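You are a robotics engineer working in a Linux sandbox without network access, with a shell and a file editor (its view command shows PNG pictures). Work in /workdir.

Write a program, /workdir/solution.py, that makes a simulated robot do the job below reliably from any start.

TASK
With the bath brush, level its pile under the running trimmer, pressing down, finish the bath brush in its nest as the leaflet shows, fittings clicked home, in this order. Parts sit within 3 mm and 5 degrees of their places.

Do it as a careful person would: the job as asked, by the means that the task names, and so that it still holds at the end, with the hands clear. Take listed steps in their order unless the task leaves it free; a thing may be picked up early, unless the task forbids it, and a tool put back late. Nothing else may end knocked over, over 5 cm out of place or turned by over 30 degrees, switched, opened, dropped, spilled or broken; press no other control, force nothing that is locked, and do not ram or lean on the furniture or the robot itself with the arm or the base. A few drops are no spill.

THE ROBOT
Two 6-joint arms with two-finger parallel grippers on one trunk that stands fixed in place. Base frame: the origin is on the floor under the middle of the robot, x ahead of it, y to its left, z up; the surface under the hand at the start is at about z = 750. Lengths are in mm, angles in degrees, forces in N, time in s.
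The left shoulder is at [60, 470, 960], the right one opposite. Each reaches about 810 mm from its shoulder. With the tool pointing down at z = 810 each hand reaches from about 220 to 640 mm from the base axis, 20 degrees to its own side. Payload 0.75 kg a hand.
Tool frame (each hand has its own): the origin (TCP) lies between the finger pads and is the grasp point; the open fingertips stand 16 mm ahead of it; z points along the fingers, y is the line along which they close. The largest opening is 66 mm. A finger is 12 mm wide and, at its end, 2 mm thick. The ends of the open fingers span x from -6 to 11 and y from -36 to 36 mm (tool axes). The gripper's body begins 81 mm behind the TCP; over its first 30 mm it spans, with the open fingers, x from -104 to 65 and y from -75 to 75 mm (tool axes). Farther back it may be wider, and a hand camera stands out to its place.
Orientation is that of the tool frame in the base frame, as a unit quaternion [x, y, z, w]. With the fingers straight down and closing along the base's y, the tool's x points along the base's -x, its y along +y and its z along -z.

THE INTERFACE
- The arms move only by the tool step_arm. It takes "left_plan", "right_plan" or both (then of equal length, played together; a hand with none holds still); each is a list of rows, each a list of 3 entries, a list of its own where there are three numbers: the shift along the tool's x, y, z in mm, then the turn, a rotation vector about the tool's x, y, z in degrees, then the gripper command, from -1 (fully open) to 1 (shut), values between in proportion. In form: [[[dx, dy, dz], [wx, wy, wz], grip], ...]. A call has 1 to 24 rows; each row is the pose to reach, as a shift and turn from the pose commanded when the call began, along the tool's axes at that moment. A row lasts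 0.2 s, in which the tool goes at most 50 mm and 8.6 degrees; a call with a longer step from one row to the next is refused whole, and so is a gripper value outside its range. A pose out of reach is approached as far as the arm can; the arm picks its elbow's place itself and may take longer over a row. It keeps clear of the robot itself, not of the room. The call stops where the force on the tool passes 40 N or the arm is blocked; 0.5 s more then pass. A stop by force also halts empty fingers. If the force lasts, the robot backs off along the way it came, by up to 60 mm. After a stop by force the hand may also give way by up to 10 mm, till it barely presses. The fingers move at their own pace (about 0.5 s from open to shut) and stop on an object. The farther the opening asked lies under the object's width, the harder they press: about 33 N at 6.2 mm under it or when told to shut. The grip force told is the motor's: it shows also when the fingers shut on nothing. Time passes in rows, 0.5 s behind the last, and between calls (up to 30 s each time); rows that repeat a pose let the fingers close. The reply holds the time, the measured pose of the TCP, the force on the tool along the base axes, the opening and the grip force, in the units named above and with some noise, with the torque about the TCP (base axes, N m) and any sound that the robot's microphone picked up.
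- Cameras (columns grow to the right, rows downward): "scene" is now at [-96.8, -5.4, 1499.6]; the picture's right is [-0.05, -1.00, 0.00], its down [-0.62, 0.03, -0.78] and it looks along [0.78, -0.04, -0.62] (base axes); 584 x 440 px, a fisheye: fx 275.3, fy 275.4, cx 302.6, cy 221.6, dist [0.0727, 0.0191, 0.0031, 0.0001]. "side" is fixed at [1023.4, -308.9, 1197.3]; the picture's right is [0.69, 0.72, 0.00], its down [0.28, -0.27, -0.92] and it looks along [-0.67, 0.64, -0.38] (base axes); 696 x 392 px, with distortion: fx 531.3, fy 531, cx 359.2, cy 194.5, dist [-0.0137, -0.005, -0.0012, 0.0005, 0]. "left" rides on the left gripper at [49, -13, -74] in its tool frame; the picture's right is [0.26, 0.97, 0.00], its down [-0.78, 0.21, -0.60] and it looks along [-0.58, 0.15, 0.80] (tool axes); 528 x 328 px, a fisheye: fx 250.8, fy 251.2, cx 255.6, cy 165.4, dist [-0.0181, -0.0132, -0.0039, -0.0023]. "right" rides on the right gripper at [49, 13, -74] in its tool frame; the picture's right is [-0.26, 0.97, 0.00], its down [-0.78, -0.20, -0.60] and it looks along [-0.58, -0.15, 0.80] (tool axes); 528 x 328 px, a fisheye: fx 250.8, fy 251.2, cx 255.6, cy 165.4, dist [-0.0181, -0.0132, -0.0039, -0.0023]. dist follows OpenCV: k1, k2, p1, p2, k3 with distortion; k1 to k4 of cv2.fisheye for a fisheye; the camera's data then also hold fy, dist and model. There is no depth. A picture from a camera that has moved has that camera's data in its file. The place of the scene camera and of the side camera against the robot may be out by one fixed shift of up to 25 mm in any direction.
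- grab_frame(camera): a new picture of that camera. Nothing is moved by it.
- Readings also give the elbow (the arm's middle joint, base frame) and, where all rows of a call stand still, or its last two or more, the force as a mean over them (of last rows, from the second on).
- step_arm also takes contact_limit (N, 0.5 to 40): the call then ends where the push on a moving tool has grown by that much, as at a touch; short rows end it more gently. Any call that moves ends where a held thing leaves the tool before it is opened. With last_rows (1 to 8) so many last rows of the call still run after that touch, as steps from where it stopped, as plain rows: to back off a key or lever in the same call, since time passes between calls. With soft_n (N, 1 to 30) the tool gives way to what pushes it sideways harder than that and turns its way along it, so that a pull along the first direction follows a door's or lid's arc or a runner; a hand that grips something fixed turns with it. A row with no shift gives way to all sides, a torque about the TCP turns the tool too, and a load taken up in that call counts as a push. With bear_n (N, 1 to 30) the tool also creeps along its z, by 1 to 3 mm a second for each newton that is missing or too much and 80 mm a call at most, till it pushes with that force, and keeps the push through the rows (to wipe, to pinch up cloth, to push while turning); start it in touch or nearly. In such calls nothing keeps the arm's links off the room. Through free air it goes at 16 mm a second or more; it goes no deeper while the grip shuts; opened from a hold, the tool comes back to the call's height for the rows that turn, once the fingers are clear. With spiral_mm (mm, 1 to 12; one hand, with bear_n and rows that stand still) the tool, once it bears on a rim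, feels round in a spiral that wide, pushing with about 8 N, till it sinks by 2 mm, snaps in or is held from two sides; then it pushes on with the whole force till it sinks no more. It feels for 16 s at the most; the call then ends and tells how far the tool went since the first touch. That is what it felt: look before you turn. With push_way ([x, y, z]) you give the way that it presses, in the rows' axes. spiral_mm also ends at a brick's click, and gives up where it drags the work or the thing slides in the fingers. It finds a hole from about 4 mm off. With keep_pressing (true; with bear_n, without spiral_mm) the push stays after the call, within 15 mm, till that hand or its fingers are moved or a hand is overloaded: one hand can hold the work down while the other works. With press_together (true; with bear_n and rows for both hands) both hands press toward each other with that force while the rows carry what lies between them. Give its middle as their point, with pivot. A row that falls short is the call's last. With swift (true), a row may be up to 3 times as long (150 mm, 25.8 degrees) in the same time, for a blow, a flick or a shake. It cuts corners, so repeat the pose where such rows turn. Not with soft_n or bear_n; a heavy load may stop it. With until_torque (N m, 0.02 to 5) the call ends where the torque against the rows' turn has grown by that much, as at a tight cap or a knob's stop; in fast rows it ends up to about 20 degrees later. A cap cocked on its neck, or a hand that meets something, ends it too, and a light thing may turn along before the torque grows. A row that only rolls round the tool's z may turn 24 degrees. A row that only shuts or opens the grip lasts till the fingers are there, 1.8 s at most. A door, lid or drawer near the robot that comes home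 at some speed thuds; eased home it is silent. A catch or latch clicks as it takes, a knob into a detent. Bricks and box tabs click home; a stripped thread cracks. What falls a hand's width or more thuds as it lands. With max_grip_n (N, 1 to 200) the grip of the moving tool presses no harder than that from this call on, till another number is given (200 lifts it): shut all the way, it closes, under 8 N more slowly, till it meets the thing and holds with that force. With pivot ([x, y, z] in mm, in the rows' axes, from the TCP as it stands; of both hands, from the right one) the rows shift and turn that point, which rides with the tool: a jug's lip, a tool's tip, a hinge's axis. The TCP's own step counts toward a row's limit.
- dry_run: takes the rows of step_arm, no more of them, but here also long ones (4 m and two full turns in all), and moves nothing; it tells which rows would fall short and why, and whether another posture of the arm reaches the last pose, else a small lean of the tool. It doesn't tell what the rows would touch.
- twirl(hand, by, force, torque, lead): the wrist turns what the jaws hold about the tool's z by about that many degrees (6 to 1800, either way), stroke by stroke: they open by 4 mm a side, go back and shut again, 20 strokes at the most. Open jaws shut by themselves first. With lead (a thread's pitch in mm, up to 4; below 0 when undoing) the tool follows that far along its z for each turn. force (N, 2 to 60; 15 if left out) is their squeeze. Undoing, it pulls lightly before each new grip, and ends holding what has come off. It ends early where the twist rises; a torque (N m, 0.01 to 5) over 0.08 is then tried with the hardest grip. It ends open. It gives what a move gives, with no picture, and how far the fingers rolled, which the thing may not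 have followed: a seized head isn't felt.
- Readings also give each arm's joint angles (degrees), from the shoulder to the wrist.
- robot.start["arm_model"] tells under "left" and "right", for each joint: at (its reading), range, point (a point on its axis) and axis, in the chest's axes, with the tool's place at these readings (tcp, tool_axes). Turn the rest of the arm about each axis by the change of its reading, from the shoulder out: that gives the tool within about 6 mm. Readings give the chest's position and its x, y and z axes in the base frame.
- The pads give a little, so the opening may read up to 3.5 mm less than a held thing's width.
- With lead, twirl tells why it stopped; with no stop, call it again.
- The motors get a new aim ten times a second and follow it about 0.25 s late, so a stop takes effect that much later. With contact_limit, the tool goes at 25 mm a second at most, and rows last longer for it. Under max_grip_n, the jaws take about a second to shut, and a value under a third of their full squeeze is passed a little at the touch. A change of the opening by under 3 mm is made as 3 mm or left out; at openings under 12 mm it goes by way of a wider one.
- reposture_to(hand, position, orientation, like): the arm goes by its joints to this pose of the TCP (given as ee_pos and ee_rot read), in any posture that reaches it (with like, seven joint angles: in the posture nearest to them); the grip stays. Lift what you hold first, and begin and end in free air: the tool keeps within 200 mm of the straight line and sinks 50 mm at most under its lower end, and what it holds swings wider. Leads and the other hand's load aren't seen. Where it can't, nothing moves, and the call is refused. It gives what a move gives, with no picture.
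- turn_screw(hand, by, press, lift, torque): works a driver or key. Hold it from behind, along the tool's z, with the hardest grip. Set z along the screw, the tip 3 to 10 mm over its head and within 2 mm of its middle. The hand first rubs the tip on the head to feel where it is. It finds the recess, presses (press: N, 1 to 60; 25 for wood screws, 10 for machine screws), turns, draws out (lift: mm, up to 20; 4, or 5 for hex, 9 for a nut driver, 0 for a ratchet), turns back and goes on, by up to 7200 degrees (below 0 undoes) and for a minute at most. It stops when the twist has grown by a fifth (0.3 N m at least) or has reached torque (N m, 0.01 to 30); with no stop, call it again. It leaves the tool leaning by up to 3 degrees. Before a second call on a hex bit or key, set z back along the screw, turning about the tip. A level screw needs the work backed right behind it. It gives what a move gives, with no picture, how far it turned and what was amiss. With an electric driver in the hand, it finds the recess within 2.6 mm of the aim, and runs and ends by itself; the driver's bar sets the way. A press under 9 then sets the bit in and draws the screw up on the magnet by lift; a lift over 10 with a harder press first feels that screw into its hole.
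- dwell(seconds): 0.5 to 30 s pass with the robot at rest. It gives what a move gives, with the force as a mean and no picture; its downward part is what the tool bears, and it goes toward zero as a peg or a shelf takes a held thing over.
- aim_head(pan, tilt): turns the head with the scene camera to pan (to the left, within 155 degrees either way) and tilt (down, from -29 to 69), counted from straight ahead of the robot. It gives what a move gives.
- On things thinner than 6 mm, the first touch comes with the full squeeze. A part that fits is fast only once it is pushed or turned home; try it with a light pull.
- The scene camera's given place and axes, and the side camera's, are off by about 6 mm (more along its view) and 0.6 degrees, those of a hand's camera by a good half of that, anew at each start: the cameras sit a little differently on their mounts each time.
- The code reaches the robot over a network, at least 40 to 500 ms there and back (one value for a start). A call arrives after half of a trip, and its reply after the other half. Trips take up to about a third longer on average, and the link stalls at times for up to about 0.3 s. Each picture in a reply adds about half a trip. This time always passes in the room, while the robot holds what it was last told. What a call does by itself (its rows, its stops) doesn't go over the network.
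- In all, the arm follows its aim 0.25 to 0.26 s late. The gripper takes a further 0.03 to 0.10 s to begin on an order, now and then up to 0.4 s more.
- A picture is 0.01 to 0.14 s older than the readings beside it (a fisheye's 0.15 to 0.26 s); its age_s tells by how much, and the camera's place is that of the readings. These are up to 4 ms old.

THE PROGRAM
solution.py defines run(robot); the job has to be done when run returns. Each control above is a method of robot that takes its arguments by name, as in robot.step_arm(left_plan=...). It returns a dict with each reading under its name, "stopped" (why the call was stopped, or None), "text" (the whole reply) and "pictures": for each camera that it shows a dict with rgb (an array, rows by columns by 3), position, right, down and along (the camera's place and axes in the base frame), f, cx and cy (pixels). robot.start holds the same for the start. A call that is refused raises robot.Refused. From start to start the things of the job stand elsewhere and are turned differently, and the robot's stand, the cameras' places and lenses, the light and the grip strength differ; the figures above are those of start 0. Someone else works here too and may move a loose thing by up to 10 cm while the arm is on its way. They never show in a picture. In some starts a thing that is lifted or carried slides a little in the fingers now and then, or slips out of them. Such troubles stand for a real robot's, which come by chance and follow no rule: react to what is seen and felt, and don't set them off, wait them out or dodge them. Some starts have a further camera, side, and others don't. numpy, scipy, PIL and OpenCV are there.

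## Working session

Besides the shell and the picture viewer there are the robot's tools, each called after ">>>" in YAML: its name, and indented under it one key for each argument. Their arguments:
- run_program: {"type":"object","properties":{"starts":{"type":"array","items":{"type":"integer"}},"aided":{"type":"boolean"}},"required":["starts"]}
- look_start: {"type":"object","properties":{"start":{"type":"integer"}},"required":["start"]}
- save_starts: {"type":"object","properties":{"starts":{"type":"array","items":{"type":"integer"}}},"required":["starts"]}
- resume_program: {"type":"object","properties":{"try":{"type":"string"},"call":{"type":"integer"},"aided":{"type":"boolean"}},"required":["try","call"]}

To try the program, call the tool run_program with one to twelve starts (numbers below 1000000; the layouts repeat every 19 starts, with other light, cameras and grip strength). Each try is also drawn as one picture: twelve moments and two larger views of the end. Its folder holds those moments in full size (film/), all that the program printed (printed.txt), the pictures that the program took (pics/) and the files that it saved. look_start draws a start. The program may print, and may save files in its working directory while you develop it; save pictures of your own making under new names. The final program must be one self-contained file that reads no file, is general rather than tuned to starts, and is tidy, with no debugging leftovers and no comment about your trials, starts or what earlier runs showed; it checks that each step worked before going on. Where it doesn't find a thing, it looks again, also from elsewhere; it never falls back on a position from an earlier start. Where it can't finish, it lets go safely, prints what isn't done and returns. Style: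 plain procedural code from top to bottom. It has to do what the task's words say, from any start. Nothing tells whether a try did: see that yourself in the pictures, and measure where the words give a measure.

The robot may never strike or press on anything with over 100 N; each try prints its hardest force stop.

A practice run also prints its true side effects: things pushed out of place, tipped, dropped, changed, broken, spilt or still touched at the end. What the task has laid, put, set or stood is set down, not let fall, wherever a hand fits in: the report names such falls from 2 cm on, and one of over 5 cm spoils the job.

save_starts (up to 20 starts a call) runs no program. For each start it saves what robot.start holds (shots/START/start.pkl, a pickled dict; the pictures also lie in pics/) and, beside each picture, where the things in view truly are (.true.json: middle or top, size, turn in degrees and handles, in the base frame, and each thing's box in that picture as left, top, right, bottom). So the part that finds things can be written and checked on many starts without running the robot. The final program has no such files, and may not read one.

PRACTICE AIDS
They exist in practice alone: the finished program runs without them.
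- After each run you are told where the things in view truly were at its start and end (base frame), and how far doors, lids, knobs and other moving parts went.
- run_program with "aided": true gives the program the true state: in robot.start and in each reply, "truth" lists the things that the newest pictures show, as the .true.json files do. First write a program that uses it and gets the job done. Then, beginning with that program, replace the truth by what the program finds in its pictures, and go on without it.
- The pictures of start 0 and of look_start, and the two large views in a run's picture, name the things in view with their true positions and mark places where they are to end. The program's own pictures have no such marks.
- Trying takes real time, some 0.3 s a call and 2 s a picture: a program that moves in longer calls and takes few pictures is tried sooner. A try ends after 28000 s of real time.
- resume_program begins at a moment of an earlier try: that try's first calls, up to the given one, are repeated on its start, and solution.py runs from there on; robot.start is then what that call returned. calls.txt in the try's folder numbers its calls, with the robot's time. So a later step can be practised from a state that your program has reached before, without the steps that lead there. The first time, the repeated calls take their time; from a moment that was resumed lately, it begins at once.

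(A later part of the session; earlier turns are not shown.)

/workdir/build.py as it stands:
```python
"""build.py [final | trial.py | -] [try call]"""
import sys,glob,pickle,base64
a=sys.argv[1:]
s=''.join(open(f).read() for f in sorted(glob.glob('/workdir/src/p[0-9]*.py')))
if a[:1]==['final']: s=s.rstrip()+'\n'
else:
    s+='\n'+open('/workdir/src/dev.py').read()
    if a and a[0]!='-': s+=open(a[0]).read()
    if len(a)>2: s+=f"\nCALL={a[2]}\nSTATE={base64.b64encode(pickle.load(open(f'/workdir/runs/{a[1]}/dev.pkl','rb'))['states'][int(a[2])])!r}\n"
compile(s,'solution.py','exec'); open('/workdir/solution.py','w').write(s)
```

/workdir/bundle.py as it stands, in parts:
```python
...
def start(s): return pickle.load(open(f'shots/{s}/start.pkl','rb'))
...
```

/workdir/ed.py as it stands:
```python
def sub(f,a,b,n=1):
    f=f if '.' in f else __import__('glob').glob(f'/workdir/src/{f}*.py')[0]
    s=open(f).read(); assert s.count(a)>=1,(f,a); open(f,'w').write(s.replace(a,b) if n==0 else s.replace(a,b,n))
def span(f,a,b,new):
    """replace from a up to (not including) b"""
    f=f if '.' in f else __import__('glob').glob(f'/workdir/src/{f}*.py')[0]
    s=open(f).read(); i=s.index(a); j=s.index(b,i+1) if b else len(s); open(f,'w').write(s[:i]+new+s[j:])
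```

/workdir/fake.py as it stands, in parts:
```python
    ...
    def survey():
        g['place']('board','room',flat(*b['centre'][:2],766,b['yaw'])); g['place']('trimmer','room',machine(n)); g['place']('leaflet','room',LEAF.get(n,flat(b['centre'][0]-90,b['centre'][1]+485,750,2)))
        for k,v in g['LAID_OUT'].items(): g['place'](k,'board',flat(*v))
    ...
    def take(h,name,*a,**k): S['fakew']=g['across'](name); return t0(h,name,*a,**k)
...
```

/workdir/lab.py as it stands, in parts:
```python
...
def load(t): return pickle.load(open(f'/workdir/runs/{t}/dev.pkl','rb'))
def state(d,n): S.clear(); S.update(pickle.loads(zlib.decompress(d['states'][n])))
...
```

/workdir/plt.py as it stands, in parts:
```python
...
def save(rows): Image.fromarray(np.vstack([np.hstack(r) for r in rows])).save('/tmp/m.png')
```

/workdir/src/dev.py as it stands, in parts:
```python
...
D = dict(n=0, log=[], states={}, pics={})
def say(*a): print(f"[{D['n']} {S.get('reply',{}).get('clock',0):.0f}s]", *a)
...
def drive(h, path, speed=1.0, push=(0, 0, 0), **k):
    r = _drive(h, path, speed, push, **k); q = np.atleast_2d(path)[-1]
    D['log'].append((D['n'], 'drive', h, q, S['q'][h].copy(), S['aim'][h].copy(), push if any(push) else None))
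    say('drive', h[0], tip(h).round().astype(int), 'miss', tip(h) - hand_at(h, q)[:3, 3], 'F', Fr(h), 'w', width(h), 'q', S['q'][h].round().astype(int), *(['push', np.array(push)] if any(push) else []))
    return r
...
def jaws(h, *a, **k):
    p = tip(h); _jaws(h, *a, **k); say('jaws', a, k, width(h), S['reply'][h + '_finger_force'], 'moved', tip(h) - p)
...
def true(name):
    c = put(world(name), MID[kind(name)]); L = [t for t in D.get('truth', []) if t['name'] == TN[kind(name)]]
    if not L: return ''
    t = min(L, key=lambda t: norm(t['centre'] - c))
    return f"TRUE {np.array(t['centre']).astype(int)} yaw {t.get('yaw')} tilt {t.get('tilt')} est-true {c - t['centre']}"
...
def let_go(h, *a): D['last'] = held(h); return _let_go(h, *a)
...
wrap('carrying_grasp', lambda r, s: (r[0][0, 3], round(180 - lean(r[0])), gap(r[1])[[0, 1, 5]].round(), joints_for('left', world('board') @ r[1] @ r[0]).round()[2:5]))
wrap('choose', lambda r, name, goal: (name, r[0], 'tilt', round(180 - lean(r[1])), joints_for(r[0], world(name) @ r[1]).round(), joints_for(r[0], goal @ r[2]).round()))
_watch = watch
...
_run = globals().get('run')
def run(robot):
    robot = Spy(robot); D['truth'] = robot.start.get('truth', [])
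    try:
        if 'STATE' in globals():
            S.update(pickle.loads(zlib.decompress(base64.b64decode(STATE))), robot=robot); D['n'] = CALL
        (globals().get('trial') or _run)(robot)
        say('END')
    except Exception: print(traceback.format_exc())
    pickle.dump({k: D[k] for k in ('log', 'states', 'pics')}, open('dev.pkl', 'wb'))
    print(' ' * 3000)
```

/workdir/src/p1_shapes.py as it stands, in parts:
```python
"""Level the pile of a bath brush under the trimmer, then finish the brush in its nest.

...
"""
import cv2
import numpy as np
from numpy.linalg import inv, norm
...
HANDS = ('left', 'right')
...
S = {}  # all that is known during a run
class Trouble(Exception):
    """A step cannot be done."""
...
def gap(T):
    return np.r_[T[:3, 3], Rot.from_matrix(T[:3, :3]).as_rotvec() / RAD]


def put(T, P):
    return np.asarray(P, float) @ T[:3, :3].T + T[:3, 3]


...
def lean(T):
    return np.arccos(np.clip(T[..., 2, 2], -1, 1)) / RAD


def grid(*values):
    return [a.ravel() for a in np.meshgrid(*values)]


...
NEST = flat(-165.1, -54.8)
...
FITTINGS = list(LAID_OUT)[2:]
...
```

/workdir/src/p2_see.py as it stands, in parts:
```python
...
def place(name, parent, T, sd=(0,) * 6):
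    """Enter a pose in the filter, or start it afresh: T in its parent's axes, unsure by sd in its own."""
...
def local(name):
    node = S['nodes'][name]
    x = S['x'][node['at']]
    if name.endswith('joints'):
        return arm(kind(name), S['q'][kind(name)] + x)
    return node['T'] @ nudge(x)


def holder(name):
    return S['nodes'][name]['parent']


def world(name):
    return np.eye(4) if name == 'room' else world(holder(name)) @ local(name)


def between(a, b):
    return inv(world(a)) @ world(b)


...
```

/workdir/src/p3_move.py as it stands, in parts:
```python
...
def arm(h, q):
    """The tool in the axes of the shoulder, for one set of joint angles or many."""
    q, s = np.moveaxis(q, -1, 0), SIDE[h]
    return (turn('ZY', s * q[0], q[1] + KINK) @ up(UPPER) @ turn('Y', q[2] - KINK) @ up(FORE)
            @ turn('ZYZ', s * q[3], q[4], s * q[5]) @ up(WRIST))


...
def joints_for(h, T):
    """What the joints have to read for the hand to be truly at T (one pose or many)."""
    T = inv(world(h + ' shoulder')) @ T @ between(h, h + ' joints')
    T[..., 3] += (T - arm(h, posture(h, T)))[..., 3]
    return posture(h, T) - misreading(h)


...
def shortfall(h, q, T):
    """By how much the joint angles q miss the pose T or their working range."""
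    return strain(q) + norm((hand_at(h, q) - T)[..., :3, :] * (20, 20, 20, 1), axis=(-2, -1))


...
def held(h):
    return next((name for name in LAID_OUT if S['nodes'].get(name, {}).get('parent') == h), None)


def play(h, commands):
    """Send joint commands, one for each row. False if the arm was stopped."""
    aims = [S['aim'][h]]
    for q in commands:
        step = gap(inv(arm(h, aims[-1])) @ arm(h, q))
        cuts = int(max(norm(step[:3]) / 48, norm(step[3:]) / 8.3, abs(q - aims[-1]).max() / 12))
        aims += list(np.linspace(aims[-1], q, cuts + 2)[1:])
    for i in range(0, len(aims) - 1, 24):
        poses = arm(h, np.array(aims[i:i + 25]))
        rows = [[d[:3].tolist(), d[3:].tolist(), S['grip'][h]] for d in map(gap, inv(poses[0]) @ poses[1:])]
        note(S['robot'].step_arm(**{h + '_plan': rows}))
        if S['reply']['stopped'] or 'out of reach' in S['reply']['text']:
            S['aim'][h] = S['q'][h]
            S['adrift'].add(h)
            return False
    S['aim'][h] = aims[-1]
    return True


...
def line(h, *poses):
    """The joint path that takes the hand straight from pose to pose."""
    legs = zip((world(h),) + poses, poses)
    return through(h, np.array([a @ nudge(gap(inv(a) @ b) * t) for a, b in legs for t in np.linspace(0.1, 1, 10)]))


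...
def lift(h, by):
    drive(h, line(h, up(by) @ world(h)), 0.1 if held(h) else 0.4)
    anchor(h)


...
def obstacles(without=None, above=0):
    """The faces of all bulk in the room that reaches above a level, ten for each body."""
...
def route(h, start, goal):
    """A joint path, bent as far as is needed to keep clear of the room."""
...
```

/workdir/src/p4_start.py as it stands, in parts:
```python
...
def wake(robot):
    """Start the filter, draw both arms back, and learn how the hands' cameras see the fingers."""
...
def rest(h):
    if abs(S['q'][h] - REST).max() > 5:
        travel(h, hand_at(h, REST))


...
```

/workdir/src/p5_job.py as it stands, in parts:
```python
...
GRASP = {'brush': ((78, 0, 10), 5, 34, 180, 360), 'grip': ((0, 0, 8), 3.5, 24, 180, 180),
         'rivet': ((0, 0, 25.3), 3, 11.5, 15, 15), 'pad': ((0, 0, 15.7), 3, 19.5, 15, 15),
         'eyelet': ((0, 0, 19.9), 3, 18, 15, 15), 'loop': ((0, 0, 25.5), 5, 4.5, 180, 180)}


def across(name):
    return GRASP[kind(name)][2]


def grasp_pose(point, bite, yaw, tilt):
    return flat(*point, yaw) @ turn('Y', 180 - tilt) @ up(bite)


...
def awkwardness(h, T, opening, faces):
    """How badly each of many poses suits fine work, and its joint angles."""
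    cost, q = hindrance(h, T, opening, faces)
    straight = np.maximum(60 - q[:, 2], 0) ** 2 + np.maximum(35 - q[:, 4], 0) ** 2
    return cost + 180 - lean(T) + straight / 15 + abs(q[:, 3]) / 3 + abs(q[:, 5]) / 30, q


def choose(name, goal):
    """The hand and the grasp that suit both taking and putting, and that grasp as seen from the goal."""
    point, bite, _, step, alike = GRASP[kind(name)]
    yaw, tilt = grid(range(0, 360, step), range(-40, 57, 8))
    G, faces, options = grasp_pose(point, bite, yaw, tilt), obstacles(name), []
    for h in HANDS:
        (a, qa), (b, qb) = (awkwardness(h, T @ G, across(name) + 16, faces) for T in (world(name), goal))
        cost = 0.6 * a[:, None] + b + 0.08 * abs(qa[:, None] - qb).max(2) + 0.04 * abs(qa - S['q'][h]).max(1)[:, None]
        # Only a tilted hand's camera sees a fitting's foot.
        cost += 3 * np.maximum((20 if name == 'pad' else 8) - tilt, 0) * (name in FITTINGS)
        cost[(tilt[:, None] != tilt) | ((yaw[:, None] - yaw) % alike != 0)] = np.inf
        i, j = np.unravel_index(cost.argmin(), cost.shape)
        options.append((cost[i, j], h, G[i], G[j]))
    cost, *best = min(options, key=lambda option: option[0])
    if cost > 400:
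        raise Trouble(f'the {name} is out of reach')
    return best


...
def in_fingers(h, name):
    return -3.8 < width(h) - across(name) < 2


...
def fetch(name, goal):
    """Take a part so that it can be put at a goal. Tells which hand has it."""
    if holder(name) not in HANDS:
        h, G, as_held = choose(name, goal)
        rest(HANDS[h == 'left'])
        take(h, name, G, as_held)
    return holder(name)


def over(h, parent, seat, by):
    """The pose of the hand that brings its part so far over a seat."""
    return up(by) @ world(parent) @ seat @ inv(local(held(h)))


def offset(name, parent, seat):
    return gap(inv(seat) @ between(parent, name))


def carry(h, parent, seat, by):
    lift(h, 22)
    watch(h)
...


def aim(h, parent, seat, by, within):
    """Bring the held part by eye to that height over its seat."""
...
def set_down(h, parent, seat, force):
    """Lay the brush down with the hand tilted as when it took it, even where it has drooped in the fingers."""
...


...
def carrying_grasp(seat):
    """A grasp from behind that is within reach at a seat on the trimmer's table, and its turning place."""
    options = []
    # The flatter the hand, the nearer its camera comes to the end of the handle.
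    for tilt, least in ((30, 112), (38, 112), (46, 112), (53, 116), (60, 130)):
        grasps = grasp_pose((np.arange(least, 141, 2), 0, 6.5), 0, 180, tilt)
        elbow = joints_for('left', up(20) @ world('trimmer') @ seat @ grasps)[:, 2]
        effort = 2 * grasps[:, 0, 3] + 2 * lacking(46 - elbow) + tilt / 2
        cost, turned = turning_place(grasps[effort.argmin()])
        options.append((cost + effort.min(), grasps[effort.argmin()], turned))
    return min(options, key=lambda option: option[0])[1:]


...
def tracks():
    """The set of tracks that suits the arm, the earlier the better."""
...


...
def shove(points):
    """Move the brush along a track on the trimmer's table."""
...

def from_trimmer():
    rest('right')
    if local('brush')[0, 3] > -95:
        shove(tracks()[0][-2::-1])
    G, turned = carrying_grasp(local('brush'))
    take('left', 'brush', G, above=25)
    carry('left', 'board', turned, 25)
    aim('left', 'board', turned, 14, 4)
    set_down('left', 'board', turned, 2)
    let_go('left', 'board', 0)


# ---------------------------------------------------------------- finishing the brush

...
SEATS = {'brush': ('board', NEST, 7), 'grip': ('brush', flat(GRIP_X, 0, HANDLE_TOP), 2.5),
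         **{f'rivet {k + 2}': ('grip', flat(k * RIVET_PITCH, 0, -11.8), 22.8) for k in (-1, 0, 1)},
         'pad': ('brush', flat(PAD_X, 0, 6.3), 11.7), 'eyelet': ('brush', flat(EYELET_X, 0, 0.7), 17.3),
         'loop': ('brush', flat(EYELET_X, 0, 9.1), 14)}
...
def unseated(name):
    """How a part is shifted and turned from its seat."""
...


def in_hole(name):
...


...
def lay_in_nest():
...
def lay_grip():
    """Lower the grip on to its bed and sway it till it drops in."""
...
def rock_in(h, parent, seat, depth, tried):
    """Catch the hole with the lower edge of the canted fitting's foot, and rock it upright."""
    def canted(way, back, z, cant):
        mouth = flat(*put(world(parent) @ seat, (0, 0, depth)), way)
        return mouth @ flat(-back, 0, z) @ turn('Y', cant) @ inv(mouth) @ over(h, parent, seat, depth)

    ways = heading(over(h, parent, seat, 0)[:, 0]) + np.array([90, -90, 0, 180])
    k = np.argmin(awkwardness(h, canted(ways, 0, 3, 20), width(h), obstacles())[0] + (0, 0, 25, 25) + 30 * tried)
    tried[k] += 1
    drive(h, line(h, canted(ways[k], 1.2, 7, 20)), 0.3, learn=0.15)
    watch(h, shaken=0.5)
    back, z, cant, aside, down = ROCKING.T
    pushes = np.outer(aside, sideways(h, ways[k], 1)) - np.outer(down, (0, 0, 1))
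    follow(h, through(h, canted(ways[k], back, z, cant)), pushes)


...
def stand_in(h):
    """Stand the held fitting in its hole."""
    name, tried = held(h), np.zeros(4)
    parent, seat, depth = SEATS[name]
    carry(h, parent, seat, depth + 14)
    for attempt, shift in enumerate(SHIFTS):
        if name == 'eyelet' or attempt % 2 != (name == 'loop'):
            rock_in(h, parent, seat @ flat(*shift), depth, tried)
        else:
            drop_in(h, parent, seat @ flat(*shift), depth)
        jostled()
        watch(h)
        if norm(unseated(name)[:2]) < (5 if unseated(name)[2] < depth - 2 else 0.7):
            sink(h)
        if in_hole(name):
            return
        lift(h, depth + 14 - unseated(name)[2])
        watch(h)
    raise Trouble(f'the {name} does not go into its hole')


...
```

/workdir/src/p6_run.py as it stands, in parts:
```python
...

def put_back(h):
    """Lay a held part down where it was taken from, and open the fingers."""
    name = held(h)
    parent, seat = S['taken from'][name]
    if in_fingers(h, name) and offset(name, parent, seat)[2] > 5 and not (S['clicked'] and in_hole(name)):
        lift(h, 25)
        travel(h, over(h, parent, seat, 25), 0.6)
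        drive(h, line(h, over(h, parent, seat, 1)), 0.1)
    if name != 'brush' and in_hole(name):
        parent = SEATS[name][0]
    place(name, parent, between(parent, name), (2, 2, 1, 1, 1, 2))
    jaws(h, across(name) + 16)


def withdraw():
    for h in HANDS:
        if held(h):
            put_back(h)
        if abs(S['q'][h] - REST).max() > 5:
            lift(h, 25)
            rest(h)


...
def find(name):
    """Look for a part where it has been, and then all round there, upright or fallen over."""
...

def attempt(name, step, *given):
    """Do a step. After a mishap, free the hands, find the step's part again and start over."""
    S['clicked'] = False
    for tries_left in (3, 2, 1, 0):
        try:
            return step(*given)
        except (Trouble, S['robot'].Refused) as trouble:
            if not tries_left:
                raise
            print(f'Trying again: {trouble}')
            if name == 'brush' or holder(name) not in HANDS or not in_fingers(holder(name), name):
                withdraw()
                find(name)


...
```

```bash
cd /workdir && python -c "
from PIL import Image
a=[Image.open(f'runs/061_start299/{f}').convert('RGB') for f in ('fit198.jpg','fit208.jpg','film/11_383s.png')]
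print([i.size for i in a])
W=800
a=[i.resize((W,int(i.size[1]*W/i.size[0]))) for i in a]
m=Image.new('RGB',(1600,a[0].size[1]+a[2].size[1]))
m.paste(a[0],(0,0));m.paste(a[1],(800,0));m.paste(a[2],(0,a[0].size[1]));m.save('/tmp/m.jpg',quality=88)"; grep -c "left the tool" runs/*/printed.txt | grep -v ":0"; grep -H "left the tool" runs/*/printed.txt | cut -c1-140
```

```text
[(1056, 656), (1056, 656), (640, 400)]
runs/043_start237/printed.txt:1
runs/043_start238/printed.txt:1
runs/043_start239/printed.txt:1
runs/044_start6/printed.txt:1
runs/045_start254/printed.txt:1
runs/048_start253/printed.txt:1
runs/049_start253/printed.txt:1
runs/061_start299/printed.txt:1
runs/043_start237/printed.txt:[82 124s]    TEXT stopped in row 7 (left hand): the held thing left the tool; the commanded pose is now the me
runs/043_start238/printed.txt:[85 146s]    TEXT stopped in row 5 (left hand): the held thing left the tool; the commanded pose is now the me
runs/043_start239/printed.txt:[81 114s]    TEXT heard: thud | stopped in row 10 (left hand): the held thing left the tool; the commanded pos
runs/044_start6/printed.txt:[36 50s]    TEXT stopped in row 9 (left hand): the held thing left the tool; the commanded pose is now the measu
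runs/045_start254/printed.txt:[51 69s]    TEXT stopped in row 4 (left hand): the held thing left the tool; the commanded pose is now the mea
runs/048_start253/printed.txt:[115 181s]    TEXT stopped in row 6 (left hand): the held thing left the tool; the commanded pose is now the m
runs/049_start253/printed.txt:[97 148s]    TEXT stopped in row 5 (left hand): the held thing left the tool; the commanded pose is now the me
runs/061_start299/printed.txt:[184 318s]    TEXT heard: thud | stopped in row 6 (left hand): the held thing left the tool; the commanded pos
```

View /tmp/m.jpg

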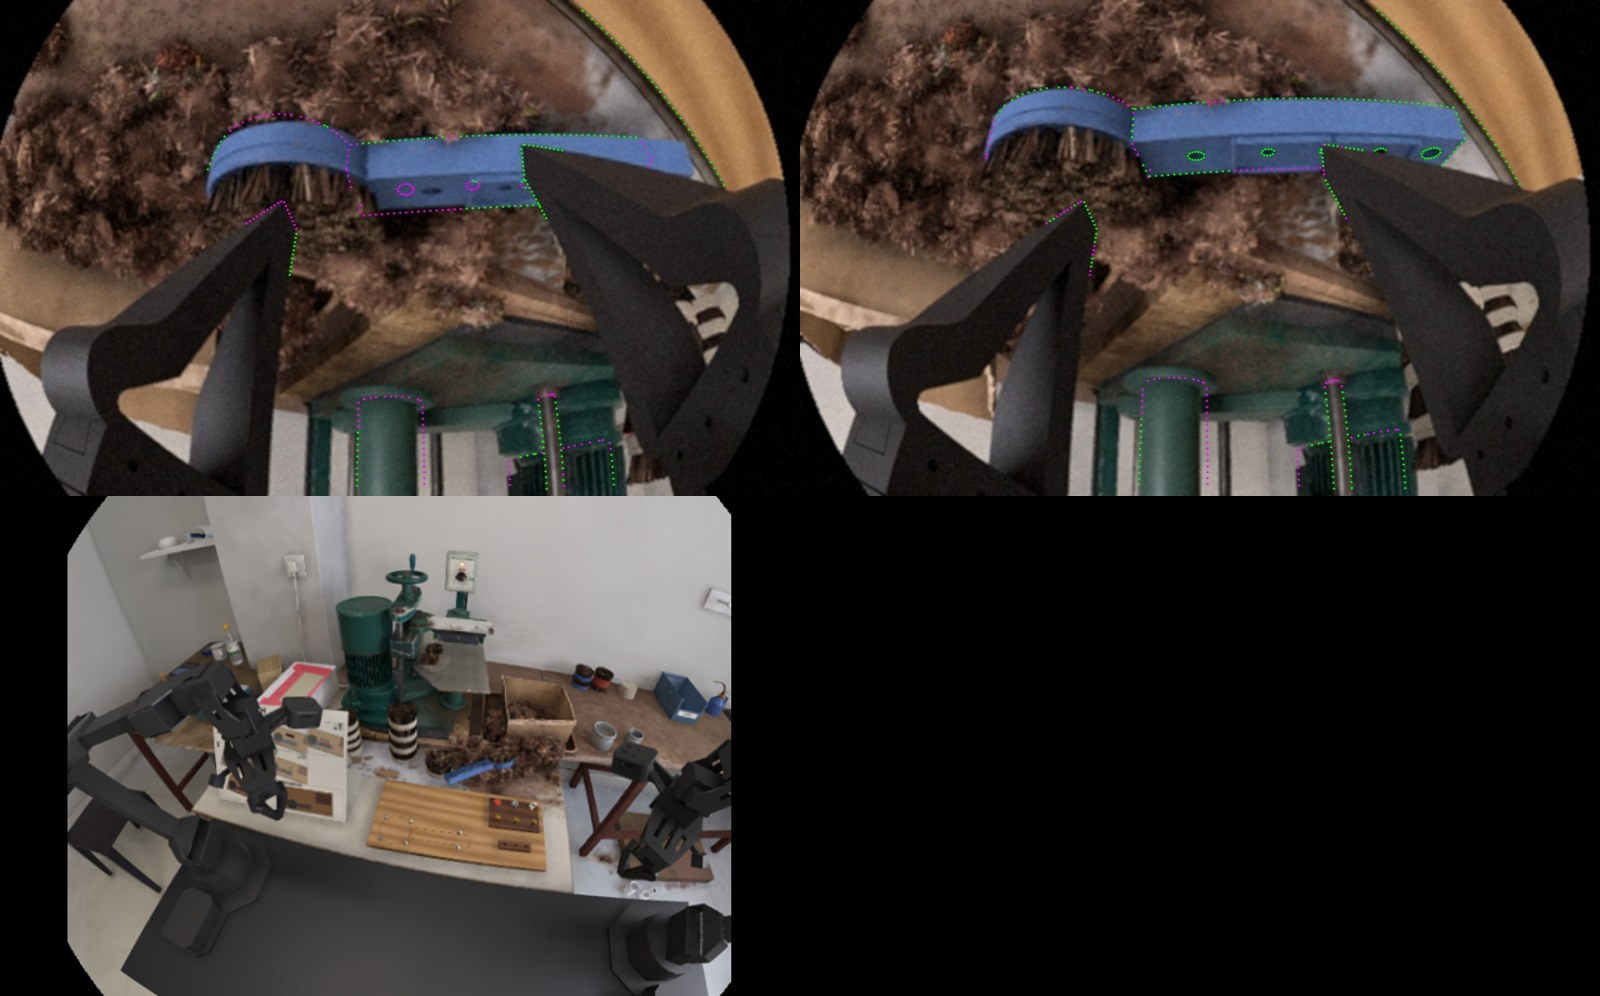

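```bash
cd /workdir && for r in 043_start237 043_start239 044_start6 045_start254; do echo == $r; grep -v " look " runs/$r/printed.txt | grep -B3 -A1 "left the tool" | sed -E 's/ +/ /g' | cut -c1-170; done; echo; grep -B4 -A1 "left the tool" runs/061_start299/printed.txt | sed -E 's/ +/ /g' | cut -c1-170; cat lab.py
```

```text
== 043_start237
[79 119s] drive l [ 594 218 1000] miss [ 0.2 -0.9 -1.4] F [ 4 -2 5] w 33.2 q [ 24 19 112 1 -35 -4] push [ 0. 0. -3.2]
[80 121s] drive l [ 626 210 1000] miss [-1.8 -6.4 -1.5] F [-8 3 4] w 33.2 q [ 24 23 104 1 -32 -3] push [ 0.7 -0. -3.2]
[81 124s] drive l [649 209 998] miss [ -5.9 -12.2 -3.4] F [-16 4 10] w 33.6 q [ 23 26 98 2 -28 -4] push [ 1.4 0.2 -8. ]
[82 124s] TEXT stopped in row 7 (left hand): the held thing left the tool; the commanded pose is now the measured one
[82 126s] drive l [666 226 995] miss [-3.8 -8.1 -6.9] F [0 1 0] w 0.0 q [ 21 28 96 1 -27 -3] push [ 1. 0.9 -8. ]
== 043_start239
[76 109s] > slide [-60. -12.] [-59. -13.6 3.3 -1.4 0.4 155.8] [-10 3 0] TRUE [ 803 168 1014] yaw 158.0 tilt 0 est-true [-9.1 5.8 0.7]
[79 111s] drive l [ 690 216 1002] miss [ 0.8 -1.3 -0.2] F [-1 0 7] w 33.4 q [ 24 30 86 -4 -16 3] push [ 0. 0. -3.7]
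[80 114s] drive l [ 722 210 1001] miss [-1.1 -5.3 -0.3] F [-9 2 4] w 33.4 q [ 23 36 76 -6 -11 4] push [ 0.8 -0. -3.7]
[81 114s] TEXT heard: thud | stopped in row 10 (left hand): the held thing left the tool; the commanded pose is now the measured one
[81 117s] drive l [748 212 994] miss [-3.3 -9.5 -7.9] F [-2 0 1] w 0.0 q [22 41 67 -3 -6 2] push [ 1.4 0.3 -8. ]
== 044_start6
[32 47s] jaws (0,) {} 33.5 27.6 moved [-0.2 -0.1 0.3]
[33 47s] > take left brush in hand [ 78.3 -0.1 5.7 0.3 -0.2 179.2] w 33.5 TRUE [446 157 789] yaw -89.0 tilt 0 est-true [ 4.2 -1.7 0. ]
[34 50s] drive l [449 154 794] miss [-1. 0.2 -0. ] F [ 0 0 -7] w 33.5 q [ 39 39 80 0 62 131]
[36 50s] TEXT stopped in row 9 (left hand): the held thing left the tool; the commanded pose is now the measured one
[36 54s] drive l [479 83 970] miss [ 63.5 -20.8 184.3] F [ 0 -1 0] w 0.0 q [ 42 23 76 0 53 113]
== 045_start254
[47 67s] jaws (0,) {} 33.7 32.9 moved [ 0.2 -0.2 0.5]
[48 67s] > take left brush in hand [110.7 -0.1 7.4 90.1 -0.6 155.6] w 33.7 TRUE [386 71 789] yaw 153.0 tilt 0 est-true [-4.9 -1.6 -0.1]
[49 69s] drive l [350 85 796] miss [-0.9 -0.2 0.5] F [ 2 -4 -9] w 33.7 q [ 68 32 126 49 -48 -15]
[51 69s] TEXT stopped in row 4 (left hand): the held thing left the tool; the commanded pose is now the measured one
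[51 72s] drive l [381 41 844] miss [-187.4 -184.1 -167. ] F [0 0 1] w 0.0 q [ 61 27 120 33 -33 -7]

[181 316s] look l l-0.59 l+0.67 bh0.84 tr0.45 held [133.9 -0.2 7.3 58.3 -0.2 170.1]
[181 316s] > take left brush in hand [133.9 -0.2 7.3 58.3 -0.2 170.1] w 33.7 TRUE [ 662 59 1013] yaw 145.0 tilt 0 est-true [-9.5 1.5 -1.7]
[182 318s] drive l [ 607 93 1014] miss [ 1.4 -0.2 -3.2] F [-12 9 -7] w 33.7 q [36 40 43 -2 56 -1]
[183 318s] look l l-0.69 l+1.00 bh0.84 tr0.50 held [133.7 -0.3 7.2 58.4 0. 170. ]
[184 318s] TEXT heard: thud | stopped in row 6 (left hand): the held thing left the tool; the commanded pose is now the measured one
[184 321s] drive l [ 509 22 1044] miss [ 94.6 -72.7 245.3] F [-3 2 -2] w 0.0 q [ 42 29 58 13 50 -19]
import pickle,zlib,glob,sys,time,os
exec(''.join(open(f).read() for f in sorted(glob.glob('/workdir/src/p[0-9]*.py'))))
np.set_printoptions(precision=2,suppress=True,linewidth=220)
def load(t): return pickle.load(open(f'/workdir/runs/{t}/dev.pkl','rb'))
def state(d,n): S.clear(); S.update(pickle.loads(zlib.decompress(d['states'][n])))
import re
from PIL import Image
def getpic(d,n):
    h=[e[2]['camera'] for e in d['log'] if e[0]==n and e[1]=='grab_frame'][0]
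    p=dict(d['pics'][n],camera=h+' camera'); p['dist']=[float(k) for k in p['dist']]; p['smooth']=cv2.GaussianBlur(np.float32(p['rgb']),(0,0),.7); return h,p
def crop(p,h,W=64,H=84,k=2.5,ov=None,tag='',at=(0,0,8),img=None):
    c=project(p,put(inv(local(h+' camera')),at)); w,hh=int(W*k),int(H*k)
    M=np.array([[k,0,w/2-k*c[0]],[0,k,hh/2-k*c[1]]])
    im=cv2.warpAffine(np.array(p['rgb'] if img is None else img),M,(w,hh),flags=cv2.INTER_CUBIC); im=(255*(im/255.)**0.8).astype(np.uint8)
    if ov:
        for uv in outline(p,ov)['uv'][::2]: cv2.circle(im,tuple(np.round((uv*k+M[:,2])*8).astype(int)),3,(0,255,0),-1,cv2.LINE_AA,3)
    cv2.putText(im,tag,(3,12),0,.4,(255,255,255),1); return im
def sheet(ims,n):
    while len(ims)%n: ims.append(ims[0]*0)
    Image.fromarray(np.vstack([np.hstack(ims[i:i+n]) for i in range(0,len(ims),n)])).save('/tmp/m.jpg',quality=90)
def lines(t,pat): return [(int(l[1:].split()[0]),l) for l in open(f'/workdir/runs/{t}/printed.txt') if re.search(pat,l)]
def runs(p): return [os.path.basename(os.path.dirname(f)) for f in sorted(glob.glob(f'/workdir/runs/{p}*/dev.pkl'))]
```

```bash
cd /workdir && cat > /tmp/a.py <<'E'
exec(open('lab.py').read())
for t in ('061_start299','061_start302'):
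    d=load(t); L={}
    for e in d['log']:
        if e[1]!='drive' and 'truth' in e[3] and e[0]<150:
            for x in e[3]['truth']: L.setdefault((x['name'],tuple(np.round(np.array(x['centre'])/40))),x)
    state(d,100); T=inv(world('trimmer')); print(t,gap(world('trimmer')),gap(world('board')))
    for x in L.values():
        p=put(T,x['centre'])
        if -420<p[0]<150 and abs(p[1])<500 and 'bath brush' not in x['name'] and p[2]<-60 and not any(k in x['name'] for k in ('rivet','pad','eyelet','loop','grip')): print('  ',x['name'],p.round(),x.get('size'),x.get('yaw'))
E
python /tmp/a.py
```

```text
061_start299 [874.84  56.76 988.26  -0.04  -0.05   1.79] [356.23 -31.21 766.    -0.     0.   -88.37]
   rough brush [-319.   10. -215.] [84.0, 84.0, 46.0] -2.0
   rough brush [-275.  133.  -77.] [84.0, 84.0, 46.0] 60.0
   rough brush [-277.  132. -123.] [84.0, 84.0, 46.0] 10.0
   fibre wad [-336. -109. -234.] None None
   rough brush [-279.  131. -169.] [84.0, 84.0, 46.0] -40.0
   fibre wad [-296.  -69. -233.] None None
   fibre wad [-347. -158. -234.] None None
   fibre wad [-281. -279. -231.] None None
   matted fibre clump [-236. -347. -215.] [51.0, 41.0, 46.0] -90.0
   fibre wad [-289. -234. -232.] None None
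   matted fibre clump [-239. -296. -222.] [56.0, 41.0, 32.0] -90.0
   matted fibre clump [-210. -359. -208.] [41.0, 43.0, 59.0] -90.0
   matted fibre clump [-300. -186. -231.] [54.0, 36.0, 15.0] -90.0
   rough brush [-282.  130. -215.] [84.0, 84.0, 46.0] -90.0
   matted fibre clump [-299. -130. -227.] [56.0, 34.0, 23.0] -90.0
   trimmed brush [-278.  318. -119.] [84.0, 84.0, 34.0] 21.0
   trimmed brush [-279.  317. -153.] [84.0, 84.0, 34.0] -16.0
   fibre wad [-213.  -19. -209.] None None
   matted fibre clump [-140. -159. -202.] [55.0, 44.0, 66.0] -90.0
061_start302 [889.23  14.54 990.19  -0.14  -0.19   1.91] [347.02 -49.33 766.     0.    -0.    90.29]
   rough brush [-289.  126.  -78.] [84.0, 84.0, 46.0] 60.0
   rough brush [-292.  126. -124.] [84.0, 84.0, 46.0] 10.0
   trimmed brush [-292.  312. -119.] [84.0, 84.0, 34.0] 21.0
   rough brush [-294.  125. -170.] [84.0, 84.0, 46.0] -40.0
   trimmed brush [-294.  311. -153.] [84.0, 84.0, 34.0] -16.0
   trimmed brush [-293.  309. -187.] [84.0, 84.0, 34.0] -53.0
   fibre wad [-363. -164. -235.] None None
   fibre wad [-351. -115. -235.] None None
   matted fibre clump [-315. -137. -228.] [56.0, 34.0, 23.0] -90.0
   rough brush [-315.    0. -216.] [84.0, 84.0, 46.0] 1.0
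   fibre wad [-312.  -76. -234.] None None
   matted fibre clump [-316. -193. -233.] [54.0, 36.0, 15.0] -90.0
   matted fibre clump [-294. -145. -227.] [48.0, 35.0, 25.0] -90.0
   fibre wad [-305. -240. -234.] None None
   rough brush [-297.  124. -216.] [84.0, 84.0, 46.0] -90.0
   matted fibre clump [-156. -166. -204.] [55.0, 44.0, 66.0] -90.0
```

```bash
cd /workdir && cat > /tmp/a.py <<'E'
exec(open('lab.py').read())
d=load('061_start299')
for n in (200,208):
    state(d,n); name='brush'
    print(n,'grasp pt in trimmer',put(between('trimmer','brush'),(78,0,10)))
    point,bite,_,step,alike=GRASP[name]
    yaw,tilt=grid(range(0,360,step),range(-40,57,8)); G=grasp_pose(point,bite,yaw,tilt); faces=obstacles(name)
    for h in HANDS:
        for T in (world(name),world('board')@NEST):
            c,q=awkwardness(h,T@G,50,faces)
            for y in (0,180): print(h,y,c[yaw==y].round().astype(int),'short',shortfall(h,q,T@G)[yaw==y].round().astype(int))
E
python /tmp/a.py | tail -9
```

```text
208 grasp pt in trimmer [-320.56 -115.3  -214.15]
left 0 [ 589  658  906 1193 1464 1733 1982 2239 2490 2721 2988 3268 3519] short [ 12  35  61  89 118 147 176 204 231 256 282 310 334]
left 180 [3022 2824 2516 2271 2002 1737 1516 1242  986  706  474  236  275] short [286 260 235 208 180 152 123  95  68  42  19   2   0]
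left 0 [236  55  29  20  11   2  10  22  45  73 556 390 573] short [ 6  0  0  0  0  0  0  0  0  0 48  0  0]
left 180 [461  76  50  26  14   6  15  24  33  51 115 404 733] short [ 8  0  0  0  0  0  0  0  0  0  1 23 50]
right 0 [1270 1254 1239 1226 1215 1210 1212 1217 1225 1234 1245 1258 1271] short [110 110 109 108 108 107 107 107 107 107 107 107 108]
right 180 [1270 1259 1249 1241 1236 1234 1239 1249 1262 1277 1293 1310 1328] short [110 109 109 109 110 110 110 111 111 112 112 113 114]
right 0 [ 105   55   36   25   15   14   87  381  650  910 1179 1504 1828] short [  0   0   0   0   0   0   0  25  51  76 100 125 151]
right 180 [1269  960  703  436  163   16   11   21   32   51   77  414  505] short [105  81  56  31   4   0   0   0   0   0   0   7   0]
```

```bash
cd /workdir && cp -r src src_v5 && cat > /tmp/e.py <<'E'
from ed import *
span('p3','def play(h, commands):','    for i in range(0, len(aims) - 1, 24):','''def cut(h, a, b):
    """The way from one joint command to another, in steps that fit into a row."""
    step = gap(inv(arm(h, a)) @ arm(h, b))
    cuts = int(max(norm(step[:3]) / 48, norm(step[3:]) / 8.3, abs(b - a).max() / 12))
    stops = np.linspace(a, b, cuts + 2)
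    return [q for leg in zip(stops, stops[1:]) for q in cut(h, *leg)] if cuts else [b]


def play(h, commands):
    """Send joint commands, one for each row. False if the arm was stopped."""
    aims = [S['aim'][h]]
    for q in commands:
        aims += cut(h, aims[-1], q)
''')
sub('p5','''    """The hand and the grasp that suit both taking and putting, and that grasp as seen from the goal."""''','''    """The best grasp for both taking and putting: its cost, its hand, and it as seen from the part and the goal."""''')
sub('p5','''    cost, *best = min(options, key=lambda option: option[0])
    if cost > 400:
        raise Trouble(f'the {name} is out of reach')
    return best
''','''    return min(options, key=lambda option: option[0])
''')
sub('p5','''        h, G, as_held = choose(name, goal)
''','''        if name == 'brush' and choose(name, goal)[0] > HOPELESS:
            to_board()
        cost, h, G, as_held = choose(name, goal)
        if cost > HOPELESS:
            raise Trouble(f'the {name} is out of reach')
''')
sub('p5',''' 'loop': ((0, 0, 25.5), 5, 4.5, 180, 180)}
''',''' 'loop': ((0, 0, 25.5), 5, 4.5, 180, 180)}
HOPELESS = 400  # a grasp that costs more is not tried
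''')
span('p5','def from_trimmer():','# ---------------------------------------------------------------- finishing','''def to_board():
    """Take the brush from behind, as far off as it may lie, and lay it on the board."""
    rest('right')
    if holder('brush') == 'trimmer' and local('brush')[0, 3] > -95:
        shove(tracks()[0][-2::-1])
    G, turned = carrying_grasp(between('trimmer', 'brush'))
    take('left', 'brush', G, above=25)
    carry('left', 'board', turned, 25)
    aim('left', 'board', turned, 14, 4)
    set_down('left', 'board', turned, 2)
    let_go('left', 'board', 0)


''')
sub('p5','        from_trimmer()','        to_board()')
sub('p5','(0, 0, 25, 25) + 30 * tried','(0, 0, 60, 60) + 30 * tried')
sub('p5','(5 if unseated(name)[2] < depth - 2 else 0.7)','(10 if unseated(name)[2] < depth - 2 else 0.7)')
span('p6','def attempt(','def run(robot)','''def recover(name):
    """Free the hands, lay anew what lies loose under a part's seat, and find the part again."""
    withdraw()
    if name != 'brush':
        find('brush')
        lay_in_nest()
    find(name)
    if name == FITTINGS[0] and not in_hole(name):
        find('grip')
        lay_grip()


def attempt(name, step, *given):
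    """Do a step, and start it over after a mishap."""
    S['clicked'] = False
    for mishaps in range(5):
        try:
            still_held = name != 'brush' and holder(name) in HANDS and in_fingers(holder(name), name)
            if mishaps > still_held:
                recover(name)
            return step(*given)
        except (Trouble, S['robot'].Refused) as trouble:
            print(f'Mishap: {trouble}')
    raise Trouble('too many mishaps')


''')
sub('src/dev.py',"(name, r[0], 'tilt', round(180 - lean(r[1])), joints_for(r[0], world(name) @ r[1]).round(), joints_for(r[0], goal @ r[2]).round())","(name, r[1], 'tilt', round(180 - lean(r[2])), joints_for(r[1], world(name) @ r[2]).round(), joints_for(r[1], goal @ r[3]).round(), 'cost', round(r[0]))")
E
PYTHONPATH=. python /tmp/e.py; grep -n "from_trimmer" -r src *.py *.sh | grep -v solution; cat fk.sh; ls *.py
```

```text
x12.py:31:    wake(robot); survey(); level_pile(); from_trimmer(); lay_in_nest()
xt.py:2:    wake(robot); survey(); level_pile(); from_trimmer(); lay_in_nest()
bash fakeall.sh $1 $2 | cut -c1-260 | awk -v N=${N:-4} '/layout/{printf "\n%s: ",$3;n=0;next} /^\[/{n++; if(n<=N){$1=$2=$3=$4="";printf "%s |",$0}; next} {printf " %s",substr($0,1,W)}' W=${W:-260} | sed -E 's/ +/ /g; s/\[ /[/g; s/ \]/]/g' | head -${H:-20}
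b1.py
b2.py
b3.py
b4.py
build.py
bundle.py
crop.py
e1.py
ed.py
fake.py
fake_extra.py
fr.py
fr2.py
fr3.py
fr4.py
geo.py
grid.py
hd.py
ins.py
kin.py
kk.py
lab.py
lib0.py
lib1.py
mk6.py
mm.py
mont.py
off1.py
off2.py
off3.py
off4.py
off5.py
pc.py
pile.py
piles.py
plt.py
rp.py
rs.py
s2.py
s3.py
s4.py
setup_lay.py
sg.py
side.py
solution.py
st.py
sw.py
t1.py
t2.py
t3.py
tb.py
tb2.py
tc.py
trb.py
trk.py
vis.py
w2.py
w3.py
w4.py
wad.py
wad2.py
wad3.py
wd.py
x1.py
x10.py
x11.py
x12.py
x13.py
x2.py
x3.py
x4.py
x5.py
x6.py
x7.py
x8.py
x9.py
xa.py
xf.py
xt.py
y1.py
y2.py
yh.py
zoom.py
```

```bash
cd /workdir && cat > /tmp/e.py <<'E'
from ed import *
span('p6','def recover(name):','def attempt(','''def recover(name):
    """Free the hands, find a part again, and lay anew what lies loose under its seat."""
    withdraw()
    find('brush')
    if name != 'brush':
        find(name)
        lay_in_nest()
    if name == FITTINGS[0] and not in_hole(name):
        find('grip')
        lay_grip()


''')
sub('p6','if mishaps > still_held:','if mishaps > (1 if still_held else 0):')
span('p6','def put_back(h):','def withdraw():','''def put_back(h):
    """Leave a held part in its hole, or else where it was taken from, and open the fingers."""
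    name = held(h)
    parent, seat = S['taken from'][name]
    if name != 'brush' and in_hole(name):
        parent = SEATS[name][0]
    elif in_fingers(h, name) and offset(name, parent, seat)[2] > 5:
        lift(h, 25)
        travel(h, over(h, parent, seat, 25), 0.6)
        with suppress(Lost):
            aim(h, parent, seat, 13, 1.5)
        drive(h, line(h, over(h, parent, seat, 10), over(h, parent, seat, 1)), 0.07)
    place(name, parent, between(parent, name), (2, 2, 1, 1, 1, 2))
    jaws(h, across(name) + 16)


''')
sub('p1','import cv2\n','from contextlib import suppress\n\nimport cv2\n')
E
PYTHONPATH=. python /tmp/e.py; cat > xd.py <<'E'
_travel = travel
def travel(h, T, speed=1.0):
    if held(h) and held(h) == D.get('drop'):
        D['drop'] = None
        path = route(h, S['q'][h], joints_for(h, T)); k = D['rng'].integers(3, 22)
        drive(h, path[:k], speed); say('DROP', held(h), k, put(inv(world('board')), world(held(h))[:3, 3]))
        jaws(h, across(held(h)) + 8); jaws(h, 0)
        raise Trouble('test drop')
    _travel(h, T, speed)
def trial(robot):
    D['rng'] = np.random.default_rng(int(robot.start['left_ee_pos'][0] * 10))
    wake(robot); survey()
    D['drop'] = 'brush'; attempt('brush', lay_in_nest)
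    D['drop'] = 'grip'; attempt('grip', lay_grip)
    for name in ('rivet 2', 'pad', 'eyelet', 'loop'):
        parent, seat, depth = SEATS[name]
        try:
            h = fetch(name, world(parent) @ seat); carry(h, parent, seat, depth + 14); withdraw(); find(name)
            D['drop'] = name; attempt(name, fit_part, name)
        except Trouble as e: say('FAILED', name, e, true(name)); withdraw()
    withdraw()
E
python build.py xd.py
```

```text
(no output)
```

>>> run_program:
  starts: [287,290,294,298]
  aided: true

```text
start 287: the program ran to its end; ended at 316 s after 220 calls; force stops 0; side effects: none; picture: runs/062_start287/film.png
truly, at the start (base frame, mm): bath brush middle [417.0, 127.0, 789.0], turned -91.0 degrees; work board middle [363.0, 40.0, 762.0], turned -91.0 degrees; wooden grip middle [304.0, -104.0, 771.0], turned -91.0 degrees; brass rivet middle [375.0, -55.0, 780.0], turned -91.0 degrees; brass rivet middle [374.0, -105.0, 780.0], turned -91.0 degrees; brass rivet middle [373.0, -155.0, 780.0], turned -91.0 degrees; red thumb pad middle [430.0, -57.0, 776.0], turned -91.0 degrees; steel eyelet middle [429.0, -107.0, 777.0], turned -91.0 degrees; white hanging loop middle [428.0, -157.0, 784.0], turned -91.0 degrees; rough brush middle [596.0, 181.0, 911.0], turned 60.0 degrees; rough brush middle [594.0, 180.0, 865.0], turned 10.0 degrees; rough brush middle [592.0, 179.0, 819.0], turned -40.0 degrees; fibre wad middle [533.0, -112.0, 754.0]; rough brush middle [575.0, 57.0, 773.0], turned 8.0 degrees; fibre wad middle [543.0, -63.0, 754.0]; rough brush middle [589.0, 178.0, 773.0], turned -90.0 degrees
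truly, at the end (base frame, mm): bath brush middle [309.0, 131.0, 789.0], turned -91.0 degrees; work board middle [362.0, 40.0, 762.0], turned -91.0 degrees; wooden grip middle [355.0, -7.0, 775.0], turned -116.0 degrees; brass rivet middle [375.0, -55.0, 780.0], turned -91.0 degrees; brass rivet middle [374.0, -105.0, 780.0], turned -91.0 degrees; brass rivet middle [373.0, -155.0, 780.0], turned -91.0 degrees; red thumb pad middle [430.0, -57.0, 776.0], turned -91.0 degrees; steel eyelet middle [429.0, -107.0, 777.0], turned -91.0 degrees; white hanging loop middle [428.0, -157.0, 784.0], turned -91.0 degrees; rough brush middle [575.0, 57.0, 773.0], turned 8.0 degrees; fibre wad middle [543.0, -63.0, 754.0]; fibre wad middle [581.0, -22.0, 755.0]; rough brush middle [592.0, 179.0, 819.0], turned -40.0 degrees; rough brush middle [589.0, 178.0, 773.0], turned -90.0 degrees; fibre wad middle [533.0, -112.0, 754.0]; rough brush middle [594.0, 180.0, 865.0], turned 10.0 degrees

start 290: the program ran to its end; ended at 274 s after 213 calls; force stops 0; side effects: none; picture: runs/062_start290/film.png
truly, at the start (base frame, mm): bath brush middle [447.0, 31.0, 789.0], turned -89.0 degrees; work board middle [397.0, -58.0, 762.0], turned -89.0 degrees; wooden grip middle [345.0, -204.0, 771.0], turned -89.0 degrees; brass rivet middle [414.0, -152.0, 780.0], turned -89.0 degrees; brass rivet middle [415.0, -202.0, 780.0], turned -89.0 degrees; brass rivet middle [416.0, -252.0, 780.0], turned -89.0 degrees; red thumb pad middle [469.0, -151.0, 776.0], turned -89.0 degrees; steel eyelet middle [470.0, -201.0, 777.0], turned -89.0 degrees; white hanging loop middle [471.0, -252.0, 784.0], turned -89.0 degrees; rough brush middle [646.0, 131.0, 911.0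], turned 60.0 degrees; rough brush middle [644.0, 130.0, 865.0], turned 10.0 degrees; rough brush middle [602.0, 8.0, 773.0], turned 2.0 degrees; fibre wad middle [583.0, -162.0, 754.0]; rough brush middle [642.0, 129.0, 819.0], turned -40.0 degrees; fibre wad middle [643.0, -236.0, 756.0]; matted fibre clump middle [631.0, -189.0, 757.0], turned -90.0 degrees
truly, at the end (base frame, mm): bath brush middle [347.0, 32.0, 789.0], turned -89.0 degrees; work board middle [403.0, -57.0, 762.0], turned -89.0 degrees; wooden grip middle [306.0, -67.0, 771.0], turned -83.0 degrees; brass rivet middle [419.0, -152.0, 780.0], turned -89.0 degrees; brass rivet middle [420.0, -202.0, 780.0], turned -89.0 degrees; brass rivet middle [420.0, -252.0, 780.0], turned -89.0 degrees; red thumb pad middle [474.0, -151.0, 776.0], turned -89.0 degrees; steel eyelet middle [474.0, -201.0, 777.0], turned -89.0 degrees; white hanging loop middle [475.0, -252.0, 784.0], turned -89.0 degrees; rough brush middle [602.0, 8.0, 773.0], turned 2.0 degrees; fibre wad middle [593.0, -113.0, 754.0]; fibre wad middle [583.0, -162.0, 754.0]; fibre wad middle [631.0, -72.0, 755.0]; matted fibre clump middle [630.0, -133.0, 761.0], turned -90.0 degrees; rough brush middle [642.0, 129.0, 819.0], turned -40.0 degrees; rough brush middle [639.0, 128.0, 773.0], turned -90.0 degrees

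start 294: the program ran to its end; ended at 261 s after 207 calls; force stops 0; side effects: none; picture: runs/062_start294/film.png
truly, at the start (base frame, mm): bath brush middle [371.0, 226.0, 789.0], turned -91.0 degrees; work board middle [318.0, 139.0, 762.0], turned -91.0 degrees; wooden grip middle [261.0, -5.0, 771.0], turned -91.0 degrees; brass rivet middle [332.0, 44.0, 780.0], turned -91.0 degrees; brass rivet middle [331.0, -6.0, 780.0], turned -91.0 degrees; brass rivet middle [330.0, -56.0, 780.0], turned -91.0 degrees; red thumb pad middle [387.0, 43.0, 776.0], turned -91.0 degrees; steel eyelet middle [386.0, -7.0, 777.0], turned -91.0 degrees; white hanging loop middle [385.0, -58.0, 784.0], turned -91.0 degrees; rough brush middle [546.0, 281.0, 911.0], turned 60.0 degrees; rough brush middle [544.0, 280.0, 865.0], turned 10.0 degrees; fibre wad middle [483.0, -12.0, 754.0]; rough brush middle [542.0, 279.0, 819.0], turned -40.0 degrees; fibre wad middle [493.0, 37.0, 754.0]; matted fibre clump middle [531.0, -39.0, 757.0], turned -90.0 degrees; rough brush middle [499.0, 155.0, 773.0], turned -1.0 degrees
truly, at the end (base frame, mm): bath brush middle [272.0, 227.0, 789.0], turned -92.0 degrees; work board middle [325.0, 138.0, 762.0], turned -91.0 degrees; wooden grip middle [295.0, 66.0, 771.0], turned -77.0 degrees; brass rivet middle [337.0, 43.0, 780.0], turned -91.0 degrees; brass rivet middle [336.0, -7.0, 780.0], turned -91.0 degrees; brass rivet middle [334.0, -57.0, 780.0], turned -91.0 degrees; red thumb pad middle [392.0, 41.0, 776.0], turned -91.0 degrees; steel eyelet middle [390.0, -9.0, 777.0], turned -91.0 degrees; white hanging loop middle [389.0, -59.0, 784.0], turned -91.0 degrees; rough brush middle [499.0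, 155.0, 773.0], turned -1.0 degrees; fibre wad middle [493.0, 37.0, 754.0]; fibre wad middle [531.0, 78.0, 755.0]; fibre wad middle [483.0, -12.0, 754.0]; rough brush middle [539.0, 278.0, 773.0], turned -90.0 degrees; rough brush middle [542.0, 279.0, 819.0], turned -40.0 degrees; rough brush middle [544.0, 280.0, 865.0], turned 10.0 degrees

start 298: the program ran to its end; ended at 364 s after 247 calls; force stops 0; side effects: none; picture: runs/062_start298/film.png
truly, at the start (base frame, mm): bath brush middle [368.0, 226.0, 789.0], turned -91.0 degrees; work board middle [315.0, 139.0, 762.0], turned -91.0 degrees; wooden grip middle [257.0, -5.0, 771.0], turned -91.0 degrees; brass rivet middle [328.0, 44.0, 780.0], turned -91.0 degrees; brass rivet middle [327.0, -6.0, 780.0], turned -91.0 degrees; brass rivet middle [326.0, -56.0, 780.0], turned -91.0 degrees; red thumb pad middle [383.0, 43.0, 776.0], turned -91.0 degrees; steel eyelet middle [382.0, -7.0, 777.0], turned -91.0 degrees; white hanging loop middle [381.0, -57.0, 784.0], turned -91.0 degrees; fibre wad middle [483.0, -12.0, 754.0]; fibre wad middle [493.0, 37.0, 754.0]; rough brush middle [546.0, 281.0, 911.0], turned 60.0 degrees; matted fibre clump middle [531.0, -39.0, 757.0], turned -90.0 degrees; matted fibre clump middle [530.0, 17.0, 761.0], turned -90.0 degrees; fibre wad middle [543.0, -86.0, 756.0]; matted fibre clump middle [551.0, 9.0, 763.0], turned -90.0 degrees
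truly, at the end (base frame, mm): bath brush middle [263.0, 230.0, 789.0], turned -91.0 degrees; work board middle [316.0, 139.0, 762.0], turned -91.0 degrees; wooden grip middle [273.0, 19.0, 771.0], turned -90.0 degrees; brass rivet middle [329.0, 44.0, 780.0], turned -91.0 degrees; brass rivet middle [328.0, -6.0, 780.0], turned -91.0 degrees; brass rivet middle [327.0, -56.0, 780.0], turned -91.0 degrees; red thumb pad middle [384.0, 43.0, 776.0], turned -91.0 degrees; steel eyelet middle [383.0, -7.0, 777.0], turned -91.0 degrees; white hanging loop middle [382.0, -58.0, 784.0], turned -91.0 degrees; rough brush middle [510.0, 156.0, 773.0], turned 0.0 degrees; fibre wad middle [493.0, 37.0, 754.0]; fibre wad middle [531.0, 78.0, 755.0]; fibre wad middle [483.0, -12.0, 754.0]; rough brush middle [539.0, 278.0, 773.0], turned -90.0 degrees; rough brush middle [542.0, 279.0, 819.0], turned -40.0 degrees; rough brush middle [544.0, 280.0, 865.0], turned 10.0 degrees
```

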